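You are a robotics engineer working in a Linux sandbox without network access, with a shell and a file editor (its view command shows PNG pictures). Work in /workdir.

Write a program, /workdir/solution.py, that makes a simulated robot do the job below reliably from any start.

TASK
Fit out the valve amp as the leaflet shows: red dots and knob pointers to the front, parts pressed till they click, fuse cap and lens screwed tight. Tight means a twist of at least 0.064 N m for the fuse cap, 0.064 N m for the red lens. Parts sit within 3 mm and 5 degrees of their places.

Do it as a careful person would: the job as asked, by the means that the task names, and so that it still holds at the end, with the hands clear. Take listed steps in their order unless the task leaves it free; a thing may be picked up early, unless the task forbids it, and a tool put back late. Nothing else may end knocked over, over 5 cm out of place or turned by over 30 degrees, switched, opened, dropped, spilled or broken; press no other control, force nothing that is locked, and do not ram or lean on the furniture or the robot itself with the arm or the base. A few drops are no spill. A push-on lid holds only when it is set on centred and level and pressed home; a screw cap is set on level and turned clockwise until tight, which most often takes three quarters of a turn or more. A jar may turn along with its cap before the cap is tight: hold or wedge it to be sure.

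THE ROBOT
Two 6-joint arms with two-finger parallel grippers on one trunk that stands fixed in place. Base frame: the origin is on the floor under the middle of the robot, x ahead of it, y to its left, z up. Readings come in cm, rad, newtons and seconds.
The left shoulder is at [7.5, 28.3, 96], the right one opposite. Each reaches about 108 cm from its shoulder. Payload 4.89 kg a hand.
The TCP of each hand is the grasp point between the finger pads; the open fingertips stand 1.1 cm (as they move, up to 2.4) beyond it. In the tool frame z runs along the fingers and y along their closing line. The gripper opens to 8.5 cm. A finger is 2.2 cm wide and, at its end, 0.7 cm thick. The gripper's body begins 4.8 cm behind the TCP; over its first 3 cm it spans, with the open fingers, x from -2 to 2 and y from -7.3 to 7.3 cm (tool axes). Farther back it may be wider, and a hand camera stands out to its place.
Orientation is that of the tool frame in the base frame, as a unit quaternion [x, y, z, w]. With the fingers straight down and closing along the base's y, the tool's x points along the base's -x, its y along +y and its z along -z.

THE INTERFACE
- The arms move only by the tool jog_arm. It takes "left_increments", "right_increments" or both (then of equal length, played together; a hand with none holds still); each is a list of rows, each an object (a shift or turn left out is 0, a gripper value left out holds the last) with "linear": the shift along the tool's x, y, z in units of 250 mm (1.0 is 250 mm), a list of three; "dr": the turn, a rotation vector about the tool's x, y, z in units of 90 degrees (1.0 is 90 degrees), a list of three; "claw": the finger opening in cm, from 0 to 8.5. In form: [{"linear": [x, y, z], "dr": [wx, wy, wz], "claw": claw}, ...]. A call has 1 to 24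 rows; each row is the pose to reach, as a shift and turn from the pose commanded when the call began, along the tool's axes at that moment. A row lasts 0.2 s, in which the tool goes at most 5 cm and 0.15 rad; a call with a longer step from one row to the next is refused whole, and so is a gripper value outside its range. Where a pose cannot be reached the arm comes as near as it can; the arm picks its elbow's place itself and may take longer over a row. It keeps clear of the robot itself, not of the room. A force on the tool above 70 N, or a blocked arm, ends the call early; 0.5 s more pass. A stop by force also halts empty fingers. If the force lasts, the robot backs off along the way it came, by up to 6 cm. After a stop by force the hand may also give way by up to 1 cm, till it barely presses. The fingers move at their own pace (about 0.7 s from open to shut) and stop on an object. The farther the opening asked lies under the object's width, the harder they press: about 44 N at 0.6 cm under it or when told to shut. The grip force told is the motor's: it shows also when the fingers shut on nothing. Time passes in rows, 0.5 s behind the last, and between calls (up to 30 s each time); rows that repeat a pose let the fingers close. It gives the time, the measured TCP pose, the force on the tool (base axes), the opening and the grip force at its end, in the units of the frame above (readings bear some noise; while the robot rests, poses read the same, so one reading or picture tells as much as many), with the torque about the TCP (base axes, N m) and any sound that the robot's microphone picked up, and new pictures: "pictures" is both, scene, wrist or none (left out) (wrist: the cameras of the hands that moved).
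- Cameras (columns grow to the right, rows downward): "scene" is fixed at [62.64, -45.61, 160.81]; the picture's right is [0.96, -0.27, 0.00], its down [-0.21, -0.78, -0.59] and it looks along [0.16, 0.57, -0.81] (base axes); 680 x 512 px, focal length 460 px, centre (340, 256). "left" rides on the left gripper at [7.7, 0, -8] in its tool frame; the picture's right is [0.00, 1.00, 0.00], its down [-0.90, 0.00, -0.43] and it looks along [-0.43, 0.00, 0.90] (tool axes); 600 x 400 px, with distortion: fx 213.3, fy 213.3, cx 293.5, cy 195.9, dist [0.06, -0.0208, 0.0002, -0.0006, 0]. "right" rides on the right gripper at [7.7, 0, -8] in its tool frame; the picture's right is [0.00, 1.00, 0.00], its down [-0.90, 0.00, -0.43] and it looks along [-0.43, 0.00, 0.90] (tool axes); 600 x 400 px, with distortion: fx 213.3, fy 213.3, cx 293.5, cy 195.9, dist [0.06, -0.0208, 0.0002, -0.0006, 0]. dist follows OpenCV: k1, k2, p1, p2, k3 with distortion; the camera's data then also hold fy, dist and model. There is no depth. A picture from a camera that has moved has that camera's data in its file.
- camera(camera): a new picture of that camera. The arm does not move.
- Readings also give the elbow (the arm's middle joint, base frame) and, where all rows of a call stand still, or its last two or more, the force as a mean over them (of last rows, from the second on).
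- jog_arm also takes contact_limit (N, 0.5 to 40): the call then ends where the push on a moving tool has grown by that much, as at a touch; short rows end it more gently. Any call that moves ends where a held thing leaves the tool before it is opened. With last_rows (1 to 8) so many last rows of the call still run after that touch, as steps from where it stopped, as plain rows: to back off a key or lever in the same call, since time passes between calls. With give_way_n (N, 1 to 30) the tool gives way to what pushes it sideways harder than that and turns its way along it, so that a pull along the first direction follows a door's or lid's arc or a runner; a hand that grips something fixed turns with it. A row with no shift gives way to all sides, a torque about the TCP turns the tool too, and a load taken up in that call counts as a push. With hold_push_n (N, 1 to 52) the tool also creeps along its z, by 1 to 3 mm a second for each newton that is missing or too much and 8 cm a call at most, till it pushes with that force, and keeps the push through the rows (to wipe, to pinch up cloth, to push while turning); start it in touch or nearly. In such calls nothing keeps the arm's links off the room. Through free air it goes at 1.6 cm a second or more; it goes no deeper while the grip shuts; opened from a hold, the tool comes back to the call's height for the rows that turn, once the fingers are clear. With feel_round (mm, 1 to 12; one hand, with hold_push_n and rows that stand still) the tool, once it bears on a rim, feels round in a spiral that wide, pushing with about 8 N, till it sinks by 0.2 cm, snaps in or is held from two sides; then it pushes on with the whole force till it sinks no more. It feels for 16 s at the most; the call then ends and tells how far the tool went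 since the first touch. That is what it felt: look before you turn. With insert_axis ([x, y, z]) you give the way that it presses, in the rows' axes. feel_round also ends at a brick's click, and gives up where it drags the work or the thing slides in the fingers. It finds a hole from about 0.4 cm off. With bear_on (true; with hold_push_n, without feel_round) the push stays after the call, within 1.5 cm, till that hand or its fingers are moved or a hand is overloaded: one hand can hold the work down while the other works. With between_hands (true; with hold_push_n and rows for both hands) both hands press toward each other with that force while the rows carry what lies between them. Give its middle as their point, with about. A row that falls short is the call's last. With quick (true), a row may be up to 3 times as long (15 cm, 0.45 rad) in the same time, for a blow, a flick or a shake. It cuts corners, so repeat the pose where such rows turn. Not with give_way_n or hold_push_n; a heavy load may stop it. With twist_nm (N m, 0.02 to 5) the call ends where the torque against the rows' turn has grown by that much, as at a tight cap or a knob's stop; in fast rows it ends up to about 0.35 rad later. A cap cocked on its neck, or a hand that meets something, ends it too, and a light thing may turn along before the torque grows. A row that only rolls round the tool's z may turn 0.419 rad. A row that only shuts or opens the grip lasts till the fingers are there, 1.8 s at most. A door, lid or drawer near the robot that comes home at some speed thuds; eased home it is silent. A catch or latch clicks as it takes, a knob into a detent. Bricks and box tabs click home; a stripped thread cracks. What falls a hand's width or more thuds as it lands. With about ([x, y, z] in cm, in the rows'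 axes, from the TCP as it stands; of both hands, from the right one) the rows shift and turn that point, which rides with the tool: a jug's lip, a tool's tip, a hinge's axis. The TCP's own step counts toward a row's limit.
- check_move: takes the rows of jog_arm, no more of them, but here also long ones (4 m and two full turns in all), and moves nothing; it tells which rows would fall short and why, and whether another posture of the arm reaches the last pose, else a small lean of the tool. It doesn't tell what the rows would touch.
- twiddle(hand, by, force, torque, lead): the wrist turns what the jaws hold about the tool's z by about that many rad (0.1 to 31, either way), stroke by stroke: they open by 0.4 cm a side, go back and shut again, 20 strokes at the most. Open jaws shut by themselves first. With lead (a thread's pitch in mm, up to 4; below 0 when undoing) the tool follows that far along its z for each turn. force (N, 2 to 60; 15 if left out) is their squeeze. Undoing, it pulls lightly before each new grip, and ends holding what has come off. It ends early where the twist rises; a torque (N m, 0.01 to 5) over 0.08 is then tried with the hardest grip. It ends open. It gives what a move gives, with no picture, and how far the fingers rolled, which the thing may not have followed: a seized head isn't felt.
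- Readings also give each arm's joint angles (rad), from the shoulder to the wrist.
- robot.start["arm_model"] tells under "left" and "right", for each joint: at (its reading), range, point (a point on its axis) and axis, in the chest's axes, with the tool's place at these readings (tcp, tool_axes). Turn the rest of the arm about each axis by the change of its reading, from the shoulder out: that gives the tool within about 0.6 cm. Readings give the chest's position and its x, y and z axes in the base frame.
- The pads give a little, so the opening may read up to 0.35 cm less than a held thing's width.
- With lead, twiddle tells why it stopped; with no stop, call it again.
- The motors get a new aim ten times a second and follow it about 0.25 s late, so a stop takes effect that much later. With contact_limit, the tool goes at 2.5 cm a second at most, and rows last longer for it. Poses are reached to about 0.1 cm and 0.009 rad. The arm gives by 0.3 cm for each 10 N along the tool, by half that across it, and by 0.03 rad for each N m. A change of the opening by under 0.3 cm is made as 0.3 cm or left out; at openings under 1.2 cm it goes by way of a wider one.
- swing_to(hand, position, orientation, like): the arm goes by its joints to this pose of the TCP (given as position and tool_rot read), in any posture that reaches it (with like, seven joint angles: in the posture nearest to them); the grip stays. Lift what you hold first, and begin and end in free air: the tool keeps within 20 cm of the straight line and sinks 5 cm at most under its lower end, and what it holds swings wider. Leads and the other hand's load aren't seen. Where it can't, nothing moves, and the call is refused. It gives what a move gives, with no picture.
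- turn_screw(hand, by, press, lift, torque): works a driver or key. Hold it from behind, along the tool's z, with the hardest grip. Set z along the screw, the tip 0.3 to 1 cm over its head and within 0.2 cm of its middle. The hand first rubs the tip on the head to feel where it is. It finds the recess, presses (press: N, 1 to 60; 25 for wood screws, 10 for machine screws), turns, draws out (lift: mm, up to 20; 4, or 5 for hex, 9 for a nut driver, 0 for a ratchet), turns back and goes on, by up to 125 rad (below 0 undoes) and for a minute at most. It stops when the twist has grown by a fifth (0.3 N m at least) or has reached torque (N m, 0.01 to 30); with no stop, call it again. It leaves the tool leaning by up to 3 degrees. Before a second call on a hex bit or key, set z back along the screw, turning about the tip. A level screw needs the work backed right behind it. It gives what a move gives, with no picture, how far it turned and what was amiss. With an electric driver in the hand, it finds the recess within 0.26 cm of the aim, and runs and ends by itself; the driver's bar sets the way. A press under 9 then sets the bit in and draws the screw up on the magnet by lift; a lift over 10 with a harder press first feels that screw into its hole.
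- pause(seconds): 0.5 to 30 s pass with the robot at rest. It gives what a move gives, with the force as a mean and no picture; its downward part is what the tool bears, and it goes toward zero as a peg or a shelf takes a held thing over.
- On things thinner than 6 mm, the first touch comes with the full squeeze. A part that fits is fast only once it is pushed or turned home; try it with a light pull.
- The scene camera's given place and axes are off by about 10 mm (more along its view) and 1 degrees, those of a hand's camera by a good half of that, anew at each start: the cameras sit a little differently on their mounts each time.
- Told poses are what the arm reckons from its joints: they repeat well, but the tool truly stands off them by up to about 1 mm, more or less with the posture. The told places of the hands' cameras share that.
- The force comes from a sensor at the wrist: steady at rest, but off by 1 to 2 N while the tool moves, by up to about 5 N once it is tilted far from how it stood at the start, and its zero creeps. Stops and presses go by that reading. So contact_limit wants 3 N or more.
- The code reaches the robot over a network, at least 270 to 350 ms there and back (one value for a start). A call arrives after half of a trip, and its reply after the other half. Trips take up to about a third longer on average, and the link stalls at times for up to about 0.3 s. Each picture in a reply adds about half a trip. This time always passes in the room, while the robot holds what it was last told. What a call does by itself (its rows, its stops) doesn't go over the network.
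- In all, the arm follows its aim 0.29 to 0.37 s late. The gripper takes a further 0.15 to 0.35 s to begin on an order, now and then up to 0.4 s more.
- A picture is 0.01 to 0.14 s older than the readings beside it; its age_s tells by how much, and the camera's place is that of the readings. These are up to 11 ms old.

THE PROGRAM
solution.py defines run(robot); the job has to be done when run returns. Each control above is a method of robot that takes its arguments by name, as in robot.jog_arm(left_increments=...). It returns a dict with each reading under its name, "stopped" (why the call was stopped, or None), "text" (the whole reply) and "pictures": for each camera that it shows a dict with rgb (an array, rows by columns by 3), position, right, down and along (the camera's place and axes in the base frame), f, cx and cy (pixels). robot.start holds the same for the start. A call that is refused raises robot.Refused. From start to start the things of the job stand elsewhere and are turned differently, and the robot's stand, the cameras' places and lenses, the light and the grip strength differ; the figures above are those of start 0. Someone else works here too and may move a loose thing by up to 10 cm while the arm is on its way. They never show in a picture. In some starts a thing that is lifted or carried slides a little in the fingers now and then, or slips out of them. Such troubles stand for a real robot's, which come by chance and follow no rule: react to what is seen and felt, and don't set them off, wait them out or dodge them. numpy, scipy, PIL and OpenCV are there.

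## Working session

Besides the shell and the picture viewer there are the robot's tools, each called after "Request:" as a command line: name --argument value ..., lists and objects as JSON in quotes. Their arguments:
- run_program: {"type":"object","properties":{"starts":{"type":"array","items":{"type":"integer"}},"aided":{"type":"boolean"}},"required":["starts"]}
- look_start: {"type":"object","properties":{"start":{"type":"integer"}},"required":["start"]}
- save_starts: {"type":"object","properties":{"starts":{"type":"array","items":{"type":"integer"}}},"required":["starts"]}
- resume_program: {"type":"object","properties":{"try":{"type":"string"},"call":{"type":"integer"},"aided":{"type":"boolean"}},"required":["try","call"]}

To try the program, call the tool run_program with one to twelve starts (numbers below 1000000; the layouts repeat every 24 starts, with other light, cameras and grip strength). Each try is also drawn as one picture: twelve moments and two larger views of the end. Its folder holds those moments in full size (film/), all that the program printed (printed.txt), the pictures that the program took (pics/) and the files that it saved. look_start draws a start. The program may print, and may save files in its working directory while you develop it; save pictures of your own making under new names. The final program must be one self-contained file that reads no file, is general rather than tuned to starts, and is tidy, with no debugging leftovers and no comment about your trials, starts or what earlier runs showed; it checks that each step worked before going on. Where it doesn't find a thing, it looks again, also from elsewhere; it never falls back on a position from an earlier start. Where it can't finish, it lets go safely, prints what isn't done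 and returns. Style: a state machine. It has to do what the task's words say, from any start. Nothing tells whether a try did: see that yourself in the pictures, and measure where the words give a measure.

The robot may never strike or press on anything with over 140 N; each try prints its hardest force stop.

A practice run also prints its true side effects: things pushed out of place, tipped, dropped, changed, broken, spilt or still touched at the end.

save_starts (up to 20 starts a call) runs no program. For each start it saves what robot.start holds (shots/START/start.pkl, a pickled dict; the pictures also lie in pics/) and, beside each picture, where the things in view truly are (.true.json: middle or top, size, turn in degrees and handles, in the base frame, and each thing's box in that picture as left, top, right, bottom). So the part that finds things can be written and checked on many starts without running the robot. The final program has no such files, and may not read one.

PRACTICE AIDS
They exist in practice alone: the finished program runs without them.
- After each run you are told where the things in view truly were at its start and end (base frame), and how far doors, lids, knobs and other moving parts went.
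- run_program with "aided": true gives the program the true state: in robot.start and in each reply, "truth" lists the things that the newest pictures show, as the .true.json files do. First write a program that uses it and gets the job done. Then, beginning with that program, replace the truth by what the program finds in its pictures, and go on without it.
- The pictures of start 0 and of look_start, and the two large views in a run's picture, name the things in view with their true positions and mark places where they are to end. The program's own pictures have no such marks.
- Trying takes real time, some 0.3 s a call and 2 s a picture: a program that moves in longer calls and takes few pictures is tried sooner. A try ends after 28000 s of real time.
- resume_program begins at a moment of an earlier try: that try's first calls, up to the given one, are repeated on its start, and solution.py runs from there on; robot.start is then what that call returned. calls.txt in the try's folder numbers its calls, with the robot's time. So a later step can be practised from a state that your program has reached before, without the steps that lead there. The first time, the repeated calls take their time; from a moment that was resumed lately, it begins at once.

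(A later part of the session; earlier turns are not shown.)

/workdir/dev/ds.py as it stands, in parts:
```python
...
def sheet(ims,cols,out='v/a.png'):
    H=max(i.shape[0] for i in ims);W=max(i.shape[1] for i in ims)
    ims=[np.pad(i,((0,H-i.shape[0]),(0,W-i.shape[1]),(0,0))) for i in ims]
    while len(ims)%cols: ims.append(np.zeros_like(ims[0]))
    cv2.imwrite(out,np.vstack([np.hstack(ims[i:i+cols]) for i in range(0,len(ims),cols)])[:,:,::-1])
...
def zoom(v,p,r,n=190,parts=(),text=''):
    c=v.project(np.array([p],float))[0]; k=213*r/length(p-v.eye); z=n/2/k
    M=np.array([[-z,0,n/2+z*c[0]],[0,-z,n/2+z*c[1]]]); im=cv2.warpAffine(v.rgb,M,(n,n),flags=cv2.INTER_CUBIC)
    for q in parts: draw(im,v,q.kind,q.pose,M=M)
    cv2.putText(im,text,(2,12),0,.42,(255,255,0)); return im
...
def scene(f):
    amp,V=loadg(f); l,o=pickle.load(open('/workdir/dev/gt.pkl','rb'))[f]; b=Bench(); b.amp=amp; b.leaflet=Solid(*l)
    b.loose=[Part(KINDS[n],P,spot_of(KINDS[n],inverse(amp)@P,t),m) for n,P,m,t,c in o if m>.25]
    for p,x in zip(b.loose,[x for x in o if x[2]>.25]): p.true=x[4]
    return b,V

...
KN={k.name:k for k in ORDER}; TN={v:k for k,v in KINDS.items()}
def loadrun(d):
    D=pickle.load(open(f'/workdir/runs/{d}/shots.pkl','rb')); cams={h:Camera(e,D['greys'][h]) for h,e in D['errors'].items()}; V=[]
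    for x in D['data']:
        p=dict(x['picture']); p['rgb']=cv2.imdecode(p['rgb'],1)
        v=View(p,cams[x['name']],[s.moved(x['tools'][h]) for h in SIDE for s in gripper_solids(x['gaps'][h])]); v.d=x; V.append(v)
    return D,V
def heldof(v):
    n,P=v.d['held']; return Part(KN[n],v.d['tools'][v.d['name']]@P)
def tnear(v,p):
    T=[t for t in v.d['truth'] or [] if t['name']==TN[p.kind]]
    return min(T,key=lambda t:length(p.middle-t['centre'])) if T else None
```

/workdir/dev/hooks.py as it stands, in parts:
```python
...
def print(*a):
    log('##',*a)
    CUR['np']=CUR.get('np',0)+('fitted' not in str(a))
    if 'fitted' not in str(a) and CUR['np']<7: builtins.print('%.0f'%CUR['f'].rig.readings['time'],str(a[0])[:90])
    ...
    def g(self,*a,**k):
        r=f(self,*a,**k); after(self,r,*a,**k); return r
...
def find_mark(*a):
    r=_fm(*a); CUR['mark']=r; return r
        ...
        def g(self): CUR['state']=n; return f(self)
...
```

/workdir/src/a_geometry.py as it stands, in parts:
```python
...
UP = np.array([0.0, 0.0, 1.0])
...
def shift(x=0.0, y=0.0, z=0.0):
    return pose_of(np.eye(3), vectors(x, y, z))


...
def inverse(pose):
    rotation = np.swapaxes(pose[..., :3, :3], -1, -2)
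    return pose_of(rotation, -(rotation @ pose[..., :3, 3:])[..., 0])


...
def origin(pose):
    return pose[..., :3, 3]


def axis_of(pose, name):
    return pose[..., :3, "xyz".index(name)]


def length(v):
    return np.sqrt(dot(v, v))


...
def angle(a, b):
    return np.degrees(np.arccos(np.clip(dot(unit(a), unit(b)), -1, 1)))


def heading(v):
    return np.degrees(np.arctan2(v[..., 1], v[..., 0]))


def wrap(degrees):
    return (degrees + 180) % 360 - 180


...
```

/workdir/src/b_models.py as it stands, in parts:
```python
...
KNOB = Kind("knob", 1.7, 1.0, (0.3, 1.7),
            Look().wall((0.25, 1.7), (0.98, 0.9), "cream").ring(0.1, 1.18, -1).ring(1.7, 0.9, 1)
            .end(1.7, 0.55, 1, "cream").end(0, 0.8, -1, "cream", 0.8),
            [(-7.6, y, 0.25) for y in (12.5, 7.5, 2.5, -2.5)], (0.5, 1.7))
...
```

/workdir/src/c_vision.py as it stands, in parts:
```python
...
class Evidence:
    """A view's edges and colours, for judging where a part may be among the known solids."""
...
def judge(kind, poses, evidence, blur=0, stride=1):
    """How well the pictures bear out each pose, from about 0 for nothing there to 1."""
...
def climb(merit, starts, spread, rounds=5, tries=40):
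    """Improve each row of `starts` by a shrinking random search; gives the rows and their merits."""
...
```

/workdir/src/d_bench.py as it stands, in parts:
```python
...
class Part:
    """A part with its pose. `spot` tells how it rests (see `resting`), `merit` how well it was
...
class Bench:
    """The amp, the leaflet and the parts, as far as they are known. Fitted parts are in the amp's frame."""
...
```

Request:
run_program --starts '[0,12]' --aided true

```text
start 0: the program ran to its end; ended at 3172 s after 1683 calls; force stops 0; side effects: none; picture: runs/017_start0/film.png
truly, at the start (base frame, cm): mains fuse middle [73.0, -12.5, 76.1], turned -90.0 degrees; black power valve middle [88.5, 43.5, 79.2], turned -65.0 degrees; black power valve middle [88.5, 37.0, 79.2], turned -120.0 degrees; brown rectifier valve middle [88.5, 30.5, 79.2], turned -75.0 degrees; can capacitor middle [80.3, 53.3, 75.6], turned 176.0 degrees; can capacitor middle [74.7, 53.2, 75.6], turned 179.0 degrees; small valve middle [73.5, 43.0, 77.5], turned -70.0 degrees; valve shield middle [70.9, -16.1, 77.4], turned 87.0 degrees; small valve middle [73.5, 37.0, 77.5], turned -115.0 degrees; valve shield middle [98.8, -16.1, 75.4], turned 30.0 degrees; small valve middle [73.5, 31.0, 77.5], turned -60.0 degrees; valve shield middle [87.9, -10.7, 75.9], turned 165.0 degrees; cream knob middle [84.3, -11.5, 75.3], turned -60.0 degrees; cream knob middle [84.3, -16.9, 75.3], turned -130.0 degrees; cream knob middle [84.3, -22.3, 75.3], turned -105.0 degrees; cream knob middle [78.8, -11.5, 75.3], turned -40.0 degrees
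truly, at the end (base frame, cm): black power valve middle [87.4, 20.1, 84.3], turned -88.0 degrees; black power valve middle [87.3, 14.3, 84.3], turned -90.0 degrees; brown rectifier valve middle [87.3, 8.5, 84.3], turned -88.0 degrees; can capacitor middle [79.5, 2.7, 83.3], turned -89.0 degrees; can capacitor middle [79.5, -3.7, 83.3], turned -85.0 degrees; valve shield middle [79.6, 20.7, 82.8], turned -138.0 degrees; valve shield middle [79.5, 15.1, 82.8], turned 152.0 degrees; valve shield middle [79.5, 9.5, 82.8], turned 0.0 degrees; cream knob middle [73.9, 6.0, 80.8], turned -84.0 degrees; cream knob middle [74.0, 16.0, 80.8], turned -84.0 degrees; cream knob middle [74.0, 21.0, 80.8], turned -70.0 degrees; cream knob middle [73.9, 11.0, 80.8], turned -84.0 degrees; fuse cap middle [73.9, -4.5, 82.2], turned 49.0 degrees; red lens middle [78.0, -22.1, 75.3], turned -90.0 degrees; valve guard middle [87.3, 14.3, 84.7], turned -90.0 degrees
1878 screw: the fuse cap does not get tight
1880 the fuse cap is no longer where it was
2068 the fuse cap is no longer where it was
2119 the fuse cap is no longer where it was
2219 inspect: no way to move the fuse cap
2224 inspect: no way to move the fuse cap
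END notes 19 fitted 17 t 3171.4 cpu225

start 12: the program ran to its end; ended at 3983 s after 1758 calls; force stops 0; side effects: none; picture: runs/017_start12/film.png
truly, at the start (base frame, cm): mains fuse middle [68.0, -12.5, 76.1], turned -90.0 degrees; black power valve middle [83.5, 43.5, 79.2], turned -65.0 degrees; black power valve middle [83.5, 37.0, 79.2], turned -120.0 degrees; brown rectifier valve middle [83.5, 30.5, 79.2], turned -75.0 degrees; can capacitor middle [73.1, 51.7, 75.6], turned -174.0 degrees; can capacitor middle [76.5, 33.5, 78.2], turned -55.0 degrees; small valve middle [68.5, 43.0, 77.5], turned -70.0 degrees; valve shield middle [69.1, -17.4, 75.9], turned 62.0 degrees; small valve middle [68.5, 37.0, 77.5], turned -115.0 degrees; valve shield middle [85.3, -13.2, 75.9], turned -153.0 degrees; small valve middle [68.5, 31.0, 77.5], turned -60.0 degrees; valve shield middle [94.1, -19.6, 75.4], turned 22.0 degrees; cream knob middle [79.3, -11.5, 75.3], turned -60.0 degrees; cream knob middle [79.3, -16.9, 75.3], turned -130.0 degrees; cream knob middle [79.3, -22.3, 75.3], turned -105.0 degrees; cream knob middle [73.8, -11.5, 75.3], turned -40.0 degrees
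truly, at the end (base frame, cm): mains fuse middle [68.0, -12.5, 76.1], turned -90.0 degrees; black power valve middle [82.4, 20.0, 84.3], turned -89.0 degrees; black power valve middle [82.3, 14.2, 84.3], turned -90.0 degrees; brown rectifier valve middle [82.3, 8.4, 84.3], turned -89.0 degrees; can capacitor middle [74.5, -3.8, 83.3], turned -92.0 degrees; can capacitor middle [74.5, 2.6, 83.3], turned -90.0 degrees; small valve middle [74.5, 9.4, 82.6], turned -89.0 degrees; valve shield middle [69.7, -17.0, 75.9], turned -28.0 degrees; small valve middle [74.6, 15.0, 82.6], turned -90.0 degrees; valve shield middle [74.6, 20.6, 82.8], turned -105.0 degrees; small valve middle [74.6, 20.6, 82.6], turned -88.0 degrees; valve shield middle [68.4, -24.5, 75.9], turned 0.0 degrees; cream knob middle [79.3, -11.6, 75.3], turned -60.0 degrees; cream knob middle [79.3, -17.0, 75.3], turned -130.0 degrees; cream knob middle [79.3, -22.4, 75.3], turned -105.0 degrees; cream knob middle [73.8, -11.6, 75.3], turned -40.0 degrees
1038 pick: no clear way for the left arm
1068 pick: no clear way for the left arm
1101 pick: no clear way for the left arm
1208 pick: touched something at the shield
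1727 inspect: no way to move the shield
2254 inspect: no way to move the shield
END notes 12 fitted 10 t 3983.1 cpu938
```

```bash
cd /workdir && cut -c1-140 runs/017_start0/log.txt | grep -v "  exam\|^ *[0-9]*   mark 2" | awk '$1>=690 && $1<=1760'
```

```text
 696    hemmed 1@1.13 2@1.17 2@1.13 2@1.02 False
 704    call 8 4 F [ 1.3 -0.8  2.3] M0.170 gap 3.12 over0.13  it sank and bears again, or  h: [0.13, -0.2, -0.01]
 706    call 4.5 F [ 2.2 -0.7  2.4] M0.160 gap 3.12 over0.12  the force on the tool change
 728   mark 4 ERR[0.09 0.03 0.04] tilt0 yaw-4.1
 728   plan 1.5 left tilt0 lean0 tip3.5 w 3.2 -> None
 754   held [1.71 0.61] ERR[-0.01 -0.    0.08] tilt1 yaw-2.5
 760    call 4.5 F [ 0.3 -1.4 -4.8] M-0.020 gap 3.2 over0.65  the force on the tool change
 768    press 2@0.65 6@0.65 8@0.61 -6@0.61 
 776    hemmed -2@1.02 3@0.97 1@0.97 1@0.87 False
 793    call 8 4 F [-3.6 -3.9  9.5] M-0.010 gap 3.16 over0.44  None h: [0.01, 0.22, -0.38]
 803    press 15@0.44 19@0.39 24@0.34 24@-0.01 9@-0.01 click
 808 ## capacitor fitted
 818   plan 1.4 left tilt0 lean0 tip1.9 w 2.1 -> None
 838   held [-1.62  0.69] ERR[ 0.18  0.03 -0.02] tilt0 yaw-1.3
 844    call 4.5 F [ 0.6  0.2 -1.1] M-0.020 gap 2.04 over0.66  the force on the tool change
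 856    press 0@0.34 2@0.06 9@0.05 10@0.05 12@0.05 -1@0.07 
 863    press 6@0.05 12@0.04 18@-0.06 0@-0.06 click
 867 ## small valve fitted
 876   plan 1.4 left tilt0 lean0 tip1.9 w 2.1 -> None
 898   held [-2.77  0.77] ERR[ 0.05 -0.06 -0.03] tilt1 yaw-2.8
 905    call 4.5 F [ 0.8 -0.5  0.2] M-0.020 gap 2.04 over0.04  the force on the tool change
 914    press 5@0.03 12@0.02 18@0.01 24@-0.08 -1@-0.08 click
 918 ## small valve fitted
 927   plan 1.5 left tilt0 lean0 tip1.9 w 2.1 -> None
 946   held [-2.42  0.82] ERR[ 0.02 -0.05  0.09] tilt0 yaw-2.8
 953    call 4.5 F [0.  0.1 0.3] M-0.010 gap 2.04 over0.13  the force on the tool change
 963    press 5@0.12 12@0.11 18@0.10 24@0.02 -1@0.02 click
 967 ## small valve fitted
 977   plan 1.6 left tilt0 lean0 tip2.4 w 2.9 -> None
1007   held  ERR[-0.02  0.    0.  ] tilt0
1015    call 4.5 F [-1.1  0.   0.7] M-0.010 gap 2.8 over0.07  the force on the tool change
1025    press 7@0.06 13@0.05 19@0.05 25@-0.06 -0@-0.05 click
1029 ## shield fitted
1049   plan 14.8 right tilt105 lean15 tip1.3 w 2.9 -> [ -9. -32.  90.   1.   0.   0.]
1082   held  ERR[-0.01 -0.13 -0.1 ] tilt90
1089    call 4.5 F [ 0.7 -0.4 -0.9] M0.060 gap 2.88 over-0.13  the force on the tool change
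1106   plan 10.0 left tilt45 lean46 tip3.6 w 2.9 -> None
1146   held  ERR[0.05 0.   0.15] tilt1
1153    call 4.5 F [ 1.6 -1.1  1.2] M0.070 gap 2.8 over0.27  the force on the tool change
1160    press 8@0.26 13@0.22 17@0.12 2@0.12 click
1164 ## shield fitted
1183   plan 13.8 right tilt105 lean15 tip3.9 w 2.9 -> [ -7. -33. 180.   1.   0.   0.]
1216   held  ERR[-0.11 -0.02 -0.27] tilt89
1223    call 4.5 F [1.  0.1 0. ] M0.000 gap 2.76 over-0.26  the force on the tool change
1241   plan 8.5 left tilt30 lean60 tip3.6 w 2.9 -> None
1286   held  ERR[ 0.1   0.01 -0.01] tilt0
1294    call 4.5 F [-0.5 -1.   0.7] M0.080 gap 2.76 over1.31  the force on the tool change
1301    press 5@1.30 12@1.29 14@1.29 1@1.31 
1309    hemmed -1@1.49 3@1.48 3@1.47 0@1.32 True
1324    press 6@0.19 11@0.19 18@0.19 25@0.18 30@0.16 36@0.12 5@-1.99 2@-1.96 
1335    call 4.5 F [0.1 0.  0.7] M0.010 gap 0.0   the force on the tool change
1343    press 5@88.45 12@88.39 16@88.28 2@88.32 click
1344 ## shield fitted
1360   plan 4.0 right tilt15 lean15 tip0.9 w 2.0 -> None
1383   held [-15.94   0.31] ERR[-0.01 -0.07 -0.07] tilt0 yaw-20.1
1390    call 4.5 F [0.5 0.1 0. ] M0.010 gap 2.04 over0.08  the force on the tool change
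1399    press 4@0.07 11@0.07 16@0.06 20@-0.04 -0@-0.03 click
1403 ## knob fitted
1413   plan 3.5 right tilt0 lean0 tip0.5 w 2.0 -> None
1435   held [0.29 0.31] ERR[ 0.02 -0.02 -0.05] tilt0 yaw-6.8
1442    call 4.5 F [ 0.6  0.6 -0.4] M-0.020 gap 2.0 over0.51  the force on the tool change
1452    press -0@0.16 5@0.06 10@0.05 14@-0.04 0@-0.04 click
1456 ## knob fitted
1467   plan 3.1 right tilt0 lean0 tip0.5 w 2.0 -> None
1488   held [-9.32  0.44] ERR[ 0.11 -0.02 -0.12] tilt0 yaw-5.4
1495    call 4.5 F [ 0.8 -0.2  0.4] M-0.030 gap 1.96 over0.95  the force on the tool change
1506    press 4@0.88 2@0.28 3@0.09 9@0.07 14@0.07 0@0.08 
1516    press 7@0.07 12@0.07 20@0.06 23@-0.04 0@-0.04 click
1520 ## knob fitted
1525   mark 1 ERR[-0.03 -0.01  0.07] tilt0 yaw-3.4
1525   plan 3.6 right tilt0 lean0 tip0.8 w 2.0 -> None
1545   held [-5.79  0.29] ERR[-0.09 -0.07  0.  ] tilt0 yaw-8.6
1552    call 4.5 F [ 0.5  0.3 -0.5] M-0.010 gap 2.0 over0.95  the force on the tool change
1565    press -0@0.61 -0@0.27 3@0.15 11@0.13 11@0.13 13@0.13 1@0.16 
1577    press 6@0.14 13@0.13 18@0.12 24@0.09 30@-0.03 0@-0.03 click
1581 ## knob fitted
1591   plan 3.1 right tilt0 lean0 tip2.0 w 0.6 -> None
1610   held  ERR[-0.08 -0.05  0.02] tilt1
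1617    call 4.5 F [0.6 0.2 0.8] M0.000 gap 0.64 over-0.03  the force on the tool change
1630    press 6@-0.03 14@-0.04 21@-0.04 27@-0.04 33@-0.05 37@-0.05 0@-0.04 
1634 ## fuse fitted
1644   plan 2.2 right tilt0 lean0 tip0.6 w 1.88 -> None
1668   held  
1676    call 4.5 F [0.2 0.8 0.3] M-0.020 gap 1.88 over0.38  the force on the tool change
1679    call 0.085 3 F [1.4 2.9 3.8] M-0.020 gap 1.88 over0.37  None
1692    call 0.085 3 F [ 0.9 -4.1  3.6] M0.020 gap 1.84 over0.12  None
1706    call 0.085 3 F [ 4.9 -0.2  1.9] M-0.020 gap 1.84 over-0.07  None
1719    call 0.085 3 F [0.  0.1 2.5] M0.000 gap 1.84 over-0.29  None
1732    call 0.085 3 F [-0.4  0.2  3.3] M0.010 gap 1.84 over-0.30  None
1744    call 0.085 3 F [-0.3  0.1  2.2] M-0.020 gap 1.84 over-0.33  None
1757    call 0.085 3 F [2.  0.2 3.9] M-0.020 gap 1.88 over-0.40  None
```

```bash
cd /workdir && cut -c1-140 runs/017_start0/log.txt | awk '$1>=1757 && $1<=2125'; grep -h SLIP runs/017_start*/log.txt; echo; cut -c1-130 runs/017_start12/log.txt | awk '$1>=990 && $1<=1730'; ls runs/017_start0; grep -v "^ *$" runs/017_start0/printed.txt | tail -3
```

```text
1757    call 0.085 3 F [2.  0.2 3.9] M-0.020 gap 1.88 over-0.40  None
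1770    call 0.085 3 F [-0.3  0.3  0.5] M-0.050 gap 1.88 over-0.56  the torque grew by the amoun
1779    call 0.085 3 F [-0.1  0.3  0.4] M-0.030 gap 1.8 over-0.55  the torque grew by the amoun
1790    call 0.085 3 F [0.1 0.4 2.6] M0.000 gap 1.88 over-0.56  None
1803    call 0.085 3 F [-0.4  0.8  2.7] M-0.010 gap 1.88 over-0.59  None
1812    call 0.085 3 F [0.  0.2 0.1] M-0.060 gap 1.88 over-0.60  the torque grew by the amoun
1819    call 0.085 3 F [0.3 0.7 0.6] M-0.090 gap 1.84 over-0.57  the torque grew by the amoun
1824    call 0.085 3 F [0.2 1.  0.6] M-0.140 gap 1.88 over-0.55  the torque grew by the amoun
1830    call 0.085 3 F [ 0.2  1.6 -0.1] M-0.130 gap 1.88 over-0.55  the torque grew by the amoun
1835    call 0.085 3 F [0.5 1.  0.1] M-0.120 gap 1.88 over-0.54  the torque grew by the amoun
1841    call 0.085 3 F [-0.2  1.9  0.9] M-0.110 gap 1.88 over-0.55  the torque grew by the amoun
1846    call 0.085 3 F [ 1.   1.7 -0.1] M-0.140 gap 1.88 over-0.55  the torque grew by the amoun
1852    call 0.085 3 F [-0.6  1.1  0.7] M-0.110 gap 1.88 over-0.55  the torque grew by the amoun
1858    call 0.085 3 F [0.6 1.5 0.1] M-0.110 gap 1.88 over-0.54  the torque grew by the amoun
1863    call 0.085 3 F [0.8 2.  0.4] M-0.110 gap 1.88 over-0.53  the torque grew by the amoun
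1868    call 0.085 3 F [0.4 0.7 0.5] M-0.130 gap 1.88 over-0.55  the torque grew by the amoun
1874    call 0.085 3 F [ 0.1  0.7 -0.1] M-0.130 gap 1.88 over-0.54  the torque grew by the amoun
1878 ## screw: the fuse cap does not get tight
1880    call F [ 0.1  0.9 -0.3] M-0.020 gap 1.24 over2.95  the held thing left the tool
1880 ## the fuse cap is no longer where it was
1898   stock len0.46
1915   stock len0.46
1956   amp [81.49  8.5  79.7 ] -0.03 ['left', 'right'] True
1970   exam l 0 fuse cap [-11.1  -5.7 268.8   1.    0.1   1.5] m0.32 ERR[-3.52  7.3  -6.69] tilt0
1970   stock len0.46
1988   exam l 0 fuse cap [-11.1  -8.3 267.4   1.    0.1  -1.9] m0.30 ERR[-3.54  4.66 -6.63] tilt0
1988   stock len0.46
2014   exam r 0 fuse cap [-11.1 -11.3 271.4   1.    0.1   0.7] m0.26 ERR[-3.53  1.69 -6.67] tilt0
2014   stock len0.46
2031   exam r 0 fuse cap [-10.9 -14.2 175.7   1.   -0.1  -3. ] m0.16 ERR[-3.28 -1.22 -6.47] tilt0
2031   stock len0.46
2051   exam l 0 fuse cap [-11.2  -3.7 273.9   1.    0.1   3.2] m0.22 ERR[-3.57  9.3  -6.62] tilt0
2051   stock len0.46
2060   exam l 2 fuse cap [-10.9  14.   90.2   1.   -0.1  -2. ] m0.20 ERR[-3.26 26.98 -6.83] tilt0
2060   stock len0.46 fus0.20
2068   exam l 0 fuse cap [-10.9  14.   90.2   1.   -0.1  -2. ] m0.20 ERR[-3.26 26.98 -6.83] tilt0
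2068 ## the fuse cap is no longer where it was
2097   exam l 3 fuse cap [-11.6  15.    2.5   1.    0.1  -5.7] m0.24 ERR[-3.95 28.03 -5.91] tilt0
2097   stock len0.46 fus0.24
2119   exam r 0 fuse cap [-11.6  15.    2.5   1.    0.1  -5.7] m0.24 ERR[-3.95 28.03 -5.91] tilt0
2119 ## the fuse cap is no longer where it was
1399   SLIP world [-0.03  0.13  0.35] tool [-0.15  0.03 -0.34] tilt 90
1792   SLIP world [-0.47  0.02  0.09] tool [ 0.47  0.02 -0.09] tilt 90
2231   SLIP world [-0.09  0.53  0.16] tool [ 0.53 -0.09 -0.17] tilt 91

 997   held  ERR[ 0.02 -0.01  0.04] tilt87
1004    call 4.5 F [ 0.3 -0.2  0.7] M-0.030 gap 2.88 over0.01  the force on the tool change
1023   exam r 3 shield [ -7.  -34.6 179.6   1.   -0.    1.1] m0.34 ERR[-0.02  0.04  0.12] tilt90
1023   plan 8.5 left tilt38 lean53 tip2.4 w 2.9 -> None
1038 ## pick: no clear way for the left arm
1054   exam r 3 shield [ -7.  -34.6 179.6   1.   -0.    1.4] m0.32 ERR[0.   0.03 0.1 ] tilt90
1054   plan 8.9 left tilt38 lean53 tip2.4 w 2.9 -> None
1068 ## pick: no clear way for the left arm
1085   exam r 3 shield [ -7.  -34.6 179.5   1.   -0.    1.3] m0.32 ERR[0.01 0.03 0.09] tilt90
1085   plan 9.2 left tilt38 lean53 tip3.3 w 2.9 -> None
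1101 ## pick: no clear way for the left arm
1118   exam r 3 shield [ -7.  -34.6 179.4   1.   -0.1   0.8] m0.33 ERR[0.01 0.01 0.09] tilt90
1118   plan 1.9 right tilt90 lean0 tip1.1 w 2.9 -> [ -9. -33. 270.   1.   0.   0.]
1158   held  ERR[-0.02  0.11  0.08] tilt89
1165    call 4.5 F [-0.1 -0.4 -0.2] M-0.020 gap 2.76 over-0.01  the force on the tool change
1183   exam r 3 shield [ -9.2 -33.1 270.1   1.   -0.1  -0.3] m0.29 ERR[-0.04  0.04 -0.01] tilt90
1183   plan 2.1 right tilt90 lean0 tip2.9 w 5.8 -> [ -7. -35.   0.   1.   0.   0.]
1206    call 7 F [-0.5 -0.2  0.7] M-0.010 gap 7.64   the force on the tool change
1208 ## pick: touched something at the shield
1223   exam r 3 shield [ -9.2 -33.1 270.    1.   -0.1   1.6] m0.29 ERR[-0.04  0.06  0.03] tilt90
1223   plan 2.2 right tilt92 lean1 tip0.8 w 2.9 -> [ -9. -33. 270.   1.   0.   0.]
1260   held  ERR[-0.05  0.05 -0.28] tilt89
1286   exam r 3 shield [ -8.6 -33.  270.2   1.   -0.1   1.8] m0.28 ERR[-0.08  0.01  0.02] tilt90
1286   plan 2.0 right tilt92 lean0 tip1.7 w 2.9 -> [ -9. -33. 270.   1.   0.   0.]
1318   held  ERR[-0.05  0.13  0.01] tilt88
1325    call 4.5 F [-0.7 -0.2  1.2] M0.010 gap 2.84 over-0.09  the force on the tool change
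1346   exam r 3 shield [ -9.4 -33.1 270.6   1.   -0.2   0. ] m0.31 ERR[-0.05 -0.04 -0.02] tilt90
1346   plan 2.4 left tilt90 lean7 tip2.9 w 5.8 -> [  0.  36. 180.   1.   0.   0.]
1399   SLIP world [-0.03  0.13  0.35] tool [-0.15  0.03 -0.34] tilt 90
1399   held  ERR[ 0. -0.  0.] tilt90
1406    call 4.5 F [0.9 0.6 0.6] M0.010 gap 5.8 over-0.17  the force on the tool change
1424   exam l 3 shield [ -0.   35.9 180.4   1.   -0.1  -0.5] m0.41 ERR[0.05 0.03 0.05] tilt91
1424   plan 1.9 left tilt90 lean0 tip2.9 w 5.8 -> [  2.5  35.  270.    1.    0.    0. ]
1466   held  ERR[ 0.01 -0.06  0.12] tilt90
1473    call 4.5 F [1.  0.9 1. ] M-0.010 gap 5.8 over-0.01  the force on the tool change
1491   exam l 3 shield [  2.6  35.1 270.3   1.   -0.2   0.9] m0.42 ERR[ 0.07  0.02 -0.05] tilt90
1491   plan 1.9 left tilt90 lean1 tip2.9 w 5.8 -> [  0.  27. 180.   1.   0.   0.]
1526   held  ERR[ 0.06 -0.02  0.07] tilt90
1533    call 4.5 F [ 1.5  1.3 -0.2] M0.010 gap 5.8 over-0.09  the force on the tool change
1550   exam l 3 shield [ -0.   27.1 180.2   1.   -0.1   1. ] m0.32 ERR[ 0.08 -0.03  0.02] tilt90
1550   plan 1.9 left tilt90 lean1 tip2.9 w 5.8 -> [ -9.  33. 270.   1.   0.   0.]
1584   held  ERR[0.09 0.04 0.13] tilt89
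1588    call 4.5 F [0.7 0.7 0.8] M-0.010 gap 5.8 over-0.00  the force on the tool change
1606   exam l 3 shield [ -9.2  33.  270.4   1.   -0.1   1.2] m0.45 ERR[-0.09  0.08  0.  ] tilt90
1606   plan 1.9 left tilt90 lean1 tip2.9 w 5.8 -> [ 0. 36.  0.  1.  0.  0.]
1640   held  ERR[ 0.09 -0.24  0.02] tilt89
1647    call 4.5 F [1.1 0.7 0.3] M0.010 gap 5.8 over-0.08  the force on the tool change
1665   exam l 3 shield [-0.2 36.2  0.2  1.  -0.2 -0.3] m0.41 ERR[-0.08  0.   -0.05] tilt89
1665   plan 1.9 left tilt90 lean0 tip2.9 w 5.8 -> [ 0. 27.  0.  1.  0.  0.]
1703   held  ERR[ 0.01 -0.02 -0.05] tilt90
1710    call 4.5 F [0.8 0.6 0.2] M0.020 gap 5.8 over-0.19  the force on the tool change
1727   exam l 3 shield [-0.  27.4 -2.8  1.  -0.1  1.4] m0.33 ERR[-0.04  0.3   0.04] tilt90
1727 ## inspect: no way to move the shield
calls.txt
film
film.png
log.txt
pics
printed.txt
shots.pkl
solution.py
2219 inspect: no way to move the fuse cap
2224 inspect: no way to move the fuse cap
END notes 19 fitted 17 t 3171.4 cpu225
```

```bash
cd /workdir
cat > /tmp/t.py <<'EOF'
exec(open('dev/ds.py').read())
np.set_printoptions(precision=2,suppress=True)
ims=[]
D,V=loadrun('017_start0')
for v in V:
    if v.d['part'] and v.d['part'][0]=='knob' and v.d['state'] in('line_up','inspect','lift'):
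        p=heldof(v) if v.d['held'] else Part(KNOB,v.d['part'][1]); t=tnear(v,p)
        ims+=[zoom(v,p.middle,2.2,240,text='%s %d %s'%(v.d['state'],v.d['time'],t and t['yaw']))]
sheet(ims[:20],5)
import json
for f in sorted(glob.glob('shots/*/pics/*scene.true.json'))[:0]: pass
exec(open('dev/amps.py').read())
EOF
python /tmp/t.py; cat dev/amps.py; ls shots | tr '\n' ' '; grep -n "mark\|exam" runs/017_start0/log.txt | awk '$2>1340 && $2<1560' | cut -c1-120
```

```text
0 (array([81.5,  8.5]), 0) [ 63. -46. 161.] [49.14, 33.31, 107.36] [53.31, -17.21, 103.81] [0.0, 1.0, 0.0, 0.0] [0.01, 0.01, 96.0]
1 (array([81.5, 13.5]), 0) [ 53. -35. 163.] [60.54, 43.84, 108.52] [63.6, -13.55, 101.71] [0.0, 1.0, 0.0, 0.0] [0.01, 0.0, 96.01]
2 (array([76.5,  8.5]), 0) [ 52.   8. 187.] [55.39, 30.2, 111.62] [59.72, -12.89, 106.1] [0.001, 1.0, 0.0, 0.0] [0.01, -0.01, 96.0]
3 (array([76.5,  3.5]), 0) [ 46.  14. 190.] [34.59, 17.56, 107.12] [65.27, -28.18, 106.79] [0.0, 1.0, 0.0, 0.0] [0.01, 0.04, 96.01]
4 (array([76.5,  8.5]), 0) [ 53.   8. 184.] [62.27, 41.52, 101.4] [60.66, -23.34, 110.04] [0.0, 1.0, 0.0, 0.0] [-0.01, 0.01, 96.01]
5 (array([76.5, 18.5]), 0) [ 43. -35. 160.] [54.91, 40.87, 106.56] [47.17, -4.94, 112.05] [0.0, 1.0, 0.0, 0.0] [0.0, 0.02, 96.0]
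6 (array([76.5,  8.5]), 0) [ 52. -65. 150.] [63.41, 45.19, 104.39] [58.8, -11.58, 106.12] [0.001, 1.0, -0.001, 0.0] [-0.01, 0.0, 96.0]
7 (array([76.5,  3.5]), 0) [  1. -50. 124.] [41.13, 23.65, 108.71] [65.21, -28.12, 106.82] [0.0, 1.0, 0.0, 0.0] [-0.03, 0.03, 95.99]
8 (array([81.5, 13.5]), 0) [ 50. -39. 161.] [51.76, 29.58, 110.63] [53.32, -17.3, 104.87] [0.001, 1.0, 0.0, 0.0] [-0.01, 0.02, 95.99]
9 (array([76.5, 13.5]), 0) [ 46.  -1. 183.] [60.65, 38.24, 101.49] [62.56, -19.99, 106.6] [0.0, 1.0, 0.0, -0.001] [0.02, 0.01, 96.01]
10 (array([76.5,  8.5]), 0) [ 48. -38. 167.] [56.5, 33.27, 102.98] [53.57, -16.4, 108.31] [0.0, 1.0, 0.0, -0.001] [0.0, -0.02, 96.0]
11 (array([76.5, 18.5]), 0) [ 42.  29. 186.] [47.74, 38.82, 110.59] [55.93, -3.55, 108.05] [0.001, 1.0, 0.0, 0.0] [-0.0, 0.0, 96.0]
12 (array([76.5,  8.5]), 0) [ 39.   8. 214.] [50.66, 24.1, 106.51] [68.21, -22.37, 102.46] [0.002, 1.0, 0.003, 0.0] [0.0, 0.01, 96.0]
13 (array([81.5,  8.5]), 0) [  1.   1. 150.] [48.84, 27.49, 110.13] [63.93, -18.26, 102.16] [0.0, 1.0, -0.001, 0.0] [0.02, 0.01, 95.99]
14 (array([81.5,  8.5]), 0) [ 37. -98. 212.] [60.79, 35.3, 108.74] [65.93, -20.27, 104.32] [0.0, 1.0, 0.0, 0.001] [-0.0, -0.01, 96.0]
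15 (array([76.5,  8.5]), 0) [ 49.  -4. 186.] [51.64, 31.69, 103.08] [59.97, -20.66, 108.7] [0.001, 1.0, 0.001, 0.0] [0.0, -0.01, 96.0]
16 (array([ 56.56, -51.66]), -45) [ 38. -14. 188.] [55.8, -5.12, 104.09] [19.9, -95.47, 104.05] [0.0, 1.0, 0.0, 0.0] [-0.01, -0.01, 95.99]
17 (array([86.5, 13.5]), 0) [ 14. -52. 174.] [57.88, 30.04, 102.12] [41.66, -56.38, 113.96] [0.001, 1.0, 0.001, 0.001] [-0.0, -0.01, 96.01]
18 (array([76.5,  8.5]), 0) [  6. -47. 120.] [63.63, 30.12, 104.62] [54.86, -11.48, 107.46] [0.0, 1.0, 0.0, 0.0] [-0.01, -0.01, 96.02]
19 (array([86.5, 13.5]), 0) [ 45.  66. 164.] [47.31, 36.39, 106.62] [55.45, -8.24, 107.2] [0.0, 1.0, 0.0, 0.0] [0.01, 0.0, 96.0]
20 (array([76.5,  8.5]), 0) [ 51. -62. 197.] [65.37, 39.92, 101.35] [59.09, -22.37, 110.72] [0.001, 1.0, 0.0, 0.0] [-0.01, -0.0, 96.01]
21 (array([81.5, 18.5]), 0) [ 64. -36. 165.] [45.56, 38.71, 109.7] [64.74, -17.94, 104.12] [0.0, 1.0, 0.0, 0.0] [0.01, 0.01, 96.01]
22 (array([76.5,  8.5]), 0) [ 52.  13. 182.] [66.5, 32.16, 107.94] [58.6, -19.03, 102.86] [0.0, 1.0, 0.0, 0.0] [0.02, 0.0, 96.0]
23 (array([81.5, 13.5]), 0) [ 60. -60. 146.] [60.73, 37.34, 105.17] [55.44, -8.13, 110.48] [0.0, 1.0, 0.0, 0.0] [0.03, 0.0, 95.98]
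import json,numpy as np,pickle,sys
sys.path.insert(0,'dev')
def things(s):
    seen={}
    for c in ['scene','left','right']:
        for t in json.load(open(f'shots/{s}/pics/000_{c}.true.json'))['things']: seen[(t['name'],tuple(t['centre']))]=t
    return list(seen.values())
def amp(s):
    s%=24
    if s==16: 
        T=things(s); yaw=-45
    else: T=things(s); yaw=0
    c,sn=np.cos(np.radians(yaw)),np.sin(np.radians(yaw)); R=np.array([[c,-sn],[sn,c]])
    for t in T:
        y=round(t['yaw']-yaw)
        ref={('brown rectifier valve',-75):(7,22),('black power valve',-65):(7,35),('black power valve',-120):(7,28.5),('mains fuse',-90):(-8.5,-21),('cream knob',-130):(2.8,-25.4),('cream knob',-105):(2.8,-30.8)}.get((t['name'],y))
        if ref: return np.array(t['centre'][:2])-R@ref,yaw
if __name__=='__main__':
    for s in range(24):
        d=pickle.load(open(f'shots/{s}/start.pkl','rb'))
        print(s,amp(s),np.round(d['pictures']['scene']['position']),d['left_position'],d['right_position'],d['left_tool_rot'],d['chest position'])
0 1 10 11 12 13 14 15 16 17 18 19 2 20 21 22 23 24 25 26 29 3 30 31 34 37 38 4 40 41 42 43 44 45 49 5 55 6 62 64 66 7 8 9 
```

View /workdir/v/a.png

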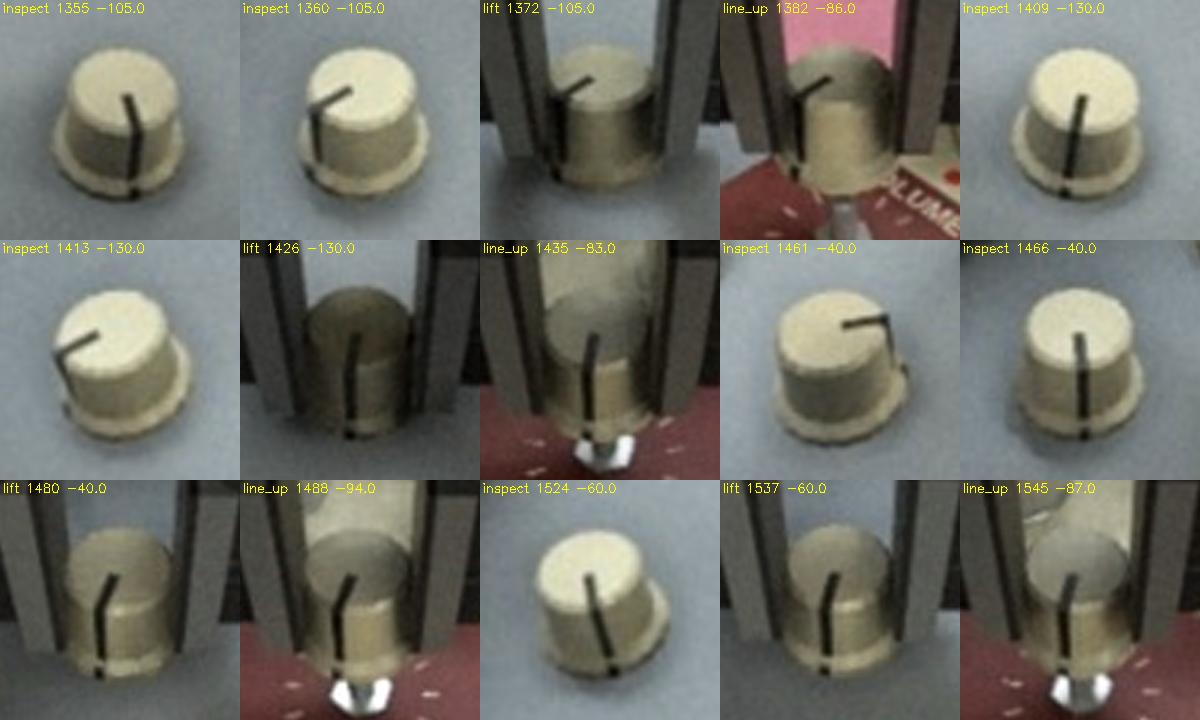

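```bash
cd /workdir && cat > dev/marks.py <<'EOF'
exec(open('dev/ds.py').read())
np.set_printoptions(precision=2,suppress=True,linewidth=200)
def heldset(runs,marked=True,states=('line_up','lift','enter')):
    for d in runs:
        D,V=loadrun(d)
        for v in V:
            if v.d['held'] and v.d['state'] in states and v.d['name']!='scene':
                p=heldof(v); t=tnear(v,p)
                if not t or length(p.middle-t['centre'])>2.5: continue
                if marked and not (p.kind.mark and t['tilt']<3 and angle(axis_of(p.pose,'z'),UP)<5): continue
                e=t['centre']-p.middle
                if length(e)>.33: p.pose=shift(*e)@p.pose
                p.true=t['yaw']-90; p.run=d; p.t=t
                yield v,p
def standset(runs):
    for d in runs:
        D,V=loadrun(d); G=[]
        for v in V:
            if v.d['state']=='inspect' and v.d['part']: G.append(v)
            elif G:
                if v.d['state']=='pick':
                    n,P,spot=v.d['part']; p=Part(KN[n],P,spot); G=[g for g in G if g.d['part'][0]==n and length(origin(g.d['part'][1])-origin(P))<1]
                    t=G and tnear(G[-1],p)
                    if t and p.kind.mark and t['tilt']<3:
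                        b=Bench(); b.amp=v.d['amp']; b.fitted=[Part(KN[a],c) for a,c in v.d['fitted']]; b.loose=[Part(KN[a],c,s) for a,c,s in v.d['loose'] if length(origin(c)-origin(P))>.5]
                        p.true=t['yaw']-90; p.run=d; yield b,G,p
                G=[]
def report(E):
    for k,e in E.items(): e=np.array(e); print('%-22s n%3d mean %.1f rms %.1f max %.1f'%(k,len(e),e.mean(),np.sqrt((e*e).mean()),abs(e).max()),np.sort(e).round(1)[[0,1,-2,-1]] if len(e)>3 else e)
RUNS=[f.split('/')[-2] for f in sorted(glob.glob('/workdir/runs/*/shots.pkl')) if f.split('/')[-2]>='016']
EOF
cat > /tmp/t.py <<'EOF'
exec(open('dev/marks.py').read())
E={}; ims=[]
for v,p in heldset(RUNS):
    ev=[Evidence(v,[])]; T=v.d['tools'][v.d['name']]
    poses=lambda rows: T@shift(*rows.T)@inverse(T)@p.pose
    m=lambda rows,b: judge(p.kind,poses(rows),ev,b)-.01*((rows/.15)**2).sum(1)
    rows=climb(lambda r:m(r,1),np.zeros((1,3)),.08,3)[0]; rows,me=climb(lambda r:m(r,0),rows,.03,5)
    for nm,P in (('raw',p.pose),('fit',poses(rows)[0])):
        d,c=find_mark(p.kind,P,ev)
        if c>.15: E.setdefault(p.kind.name+' '+nm,[]).append(wrap(heading(axis_of(P,'x'))+d-p.true))
    E.setdefault('dy '+p.run+v.d['name'][0],[]).append(100*rows[0,1])
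    if v.d['state']=='line_up' and p.kind is not KNOB and p.run>'017' and sum(k is p.kind for k,_ in ims)<2 : ims.append((p.kind,zoom(v,origin(p.pose)+2.5*UP,3.2,300)))
report(dict(sorted(E.items()))); sheet([i for _,i in ims],4)
E={}
for b,G,p in standset(RUNS): E.setdefault('stand '+p.kind.name,[]).append(wrap(heading(axis_of(p.pose,'x'))-p.true))
report(E)
EOF
python /tmp/t.py
```

```text
capacitor fit          n 15 mean 17.6 rms 49.6 max 136.2 [ -2.2  -1.2 135.4 136.2]
capacitor raw          n 15 mean 17.1 rms 49.7 max 136.2 [ -3.4  -2.4 135.9 136.2]
dy 016_start0l         n  9 mean 4.7 rms 4.9 max 7.0 [2.7 3.2 6.4 7. ]
dy 016_start12l        n  7 mean 1.7 rms 4.6 max 7.6 [-6.1 -0.8  6.2  7.6]
dy 017_start0l         n 18 mean 3.7 rms 4.4 max 7.1 [-1.5 -0.1  6.1  7.1]
dy 017_start0r         n  8 mean 3.0 rms 4.8 max 10.5 [-1.4 -0.5  7.2 10.5]
dy 017_start12l        n 19 mean 3.1 rms 4.8 max 8.7 [-6.2 -3.7  6.7  8.7]
knob fit               n  8 mean -5.3 rms 9.4 max 16.8 [-16.8 -15.1   5.9   6.1]
knob raw               n  8 mean -8.9 rms 11.0 max 20.4 [-20.4 -18.5  -2.6  -1.9]
power valve fit        n 11 mean 0.3 rms 0.9 max 1.7 [-0.8 -0.8  1.5  1.7]
power valve raw        n 11 mean -1.7 rms 1.9 max 4.3 [-4.3 -2.3 -0.9 -0.6]
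rectifier fit          n  5 mean -0.0 rms 1.4 max 2.6 [-1.6 -0.8  0.3  2.6]
rectifier raw          n  5 mean -1.5 rms 2.1 max 2.5 [-2.5 -2.4 -1.8  1.2]
small valve fit        n 16 mean 0.3 rms 1.4 max 3.4 [-3.4 -1.6  2.1  2.1]
small valve raw        n 16 mean -1.9 rms 2.1 max 3.1 [-3.1 -3.1 -0.9 -0.1]
stand power valve      n  8 mean 0.2 rms 0.8 max 1.2 [-1.  -0.3  1.1  1.2]
stand rectifier        n  4 mean 0.1 rms 0.8 max 1.1 [-1.1  0.   0.4  1. ]
stand capacitor        n  8 mean 0.1 rms 2.6 max 4.1 [-4.1 -3.9  3.   3.1]
stand small valve      n  9 mean -0.8 rms 1.1 max 1.8 [-1.8 -1.4  0.1  0.5]
stand knob             n  4 mean -2.7 rms 4.7 max 7.1 [-7.1 -4.  -3.4  3.5]
```

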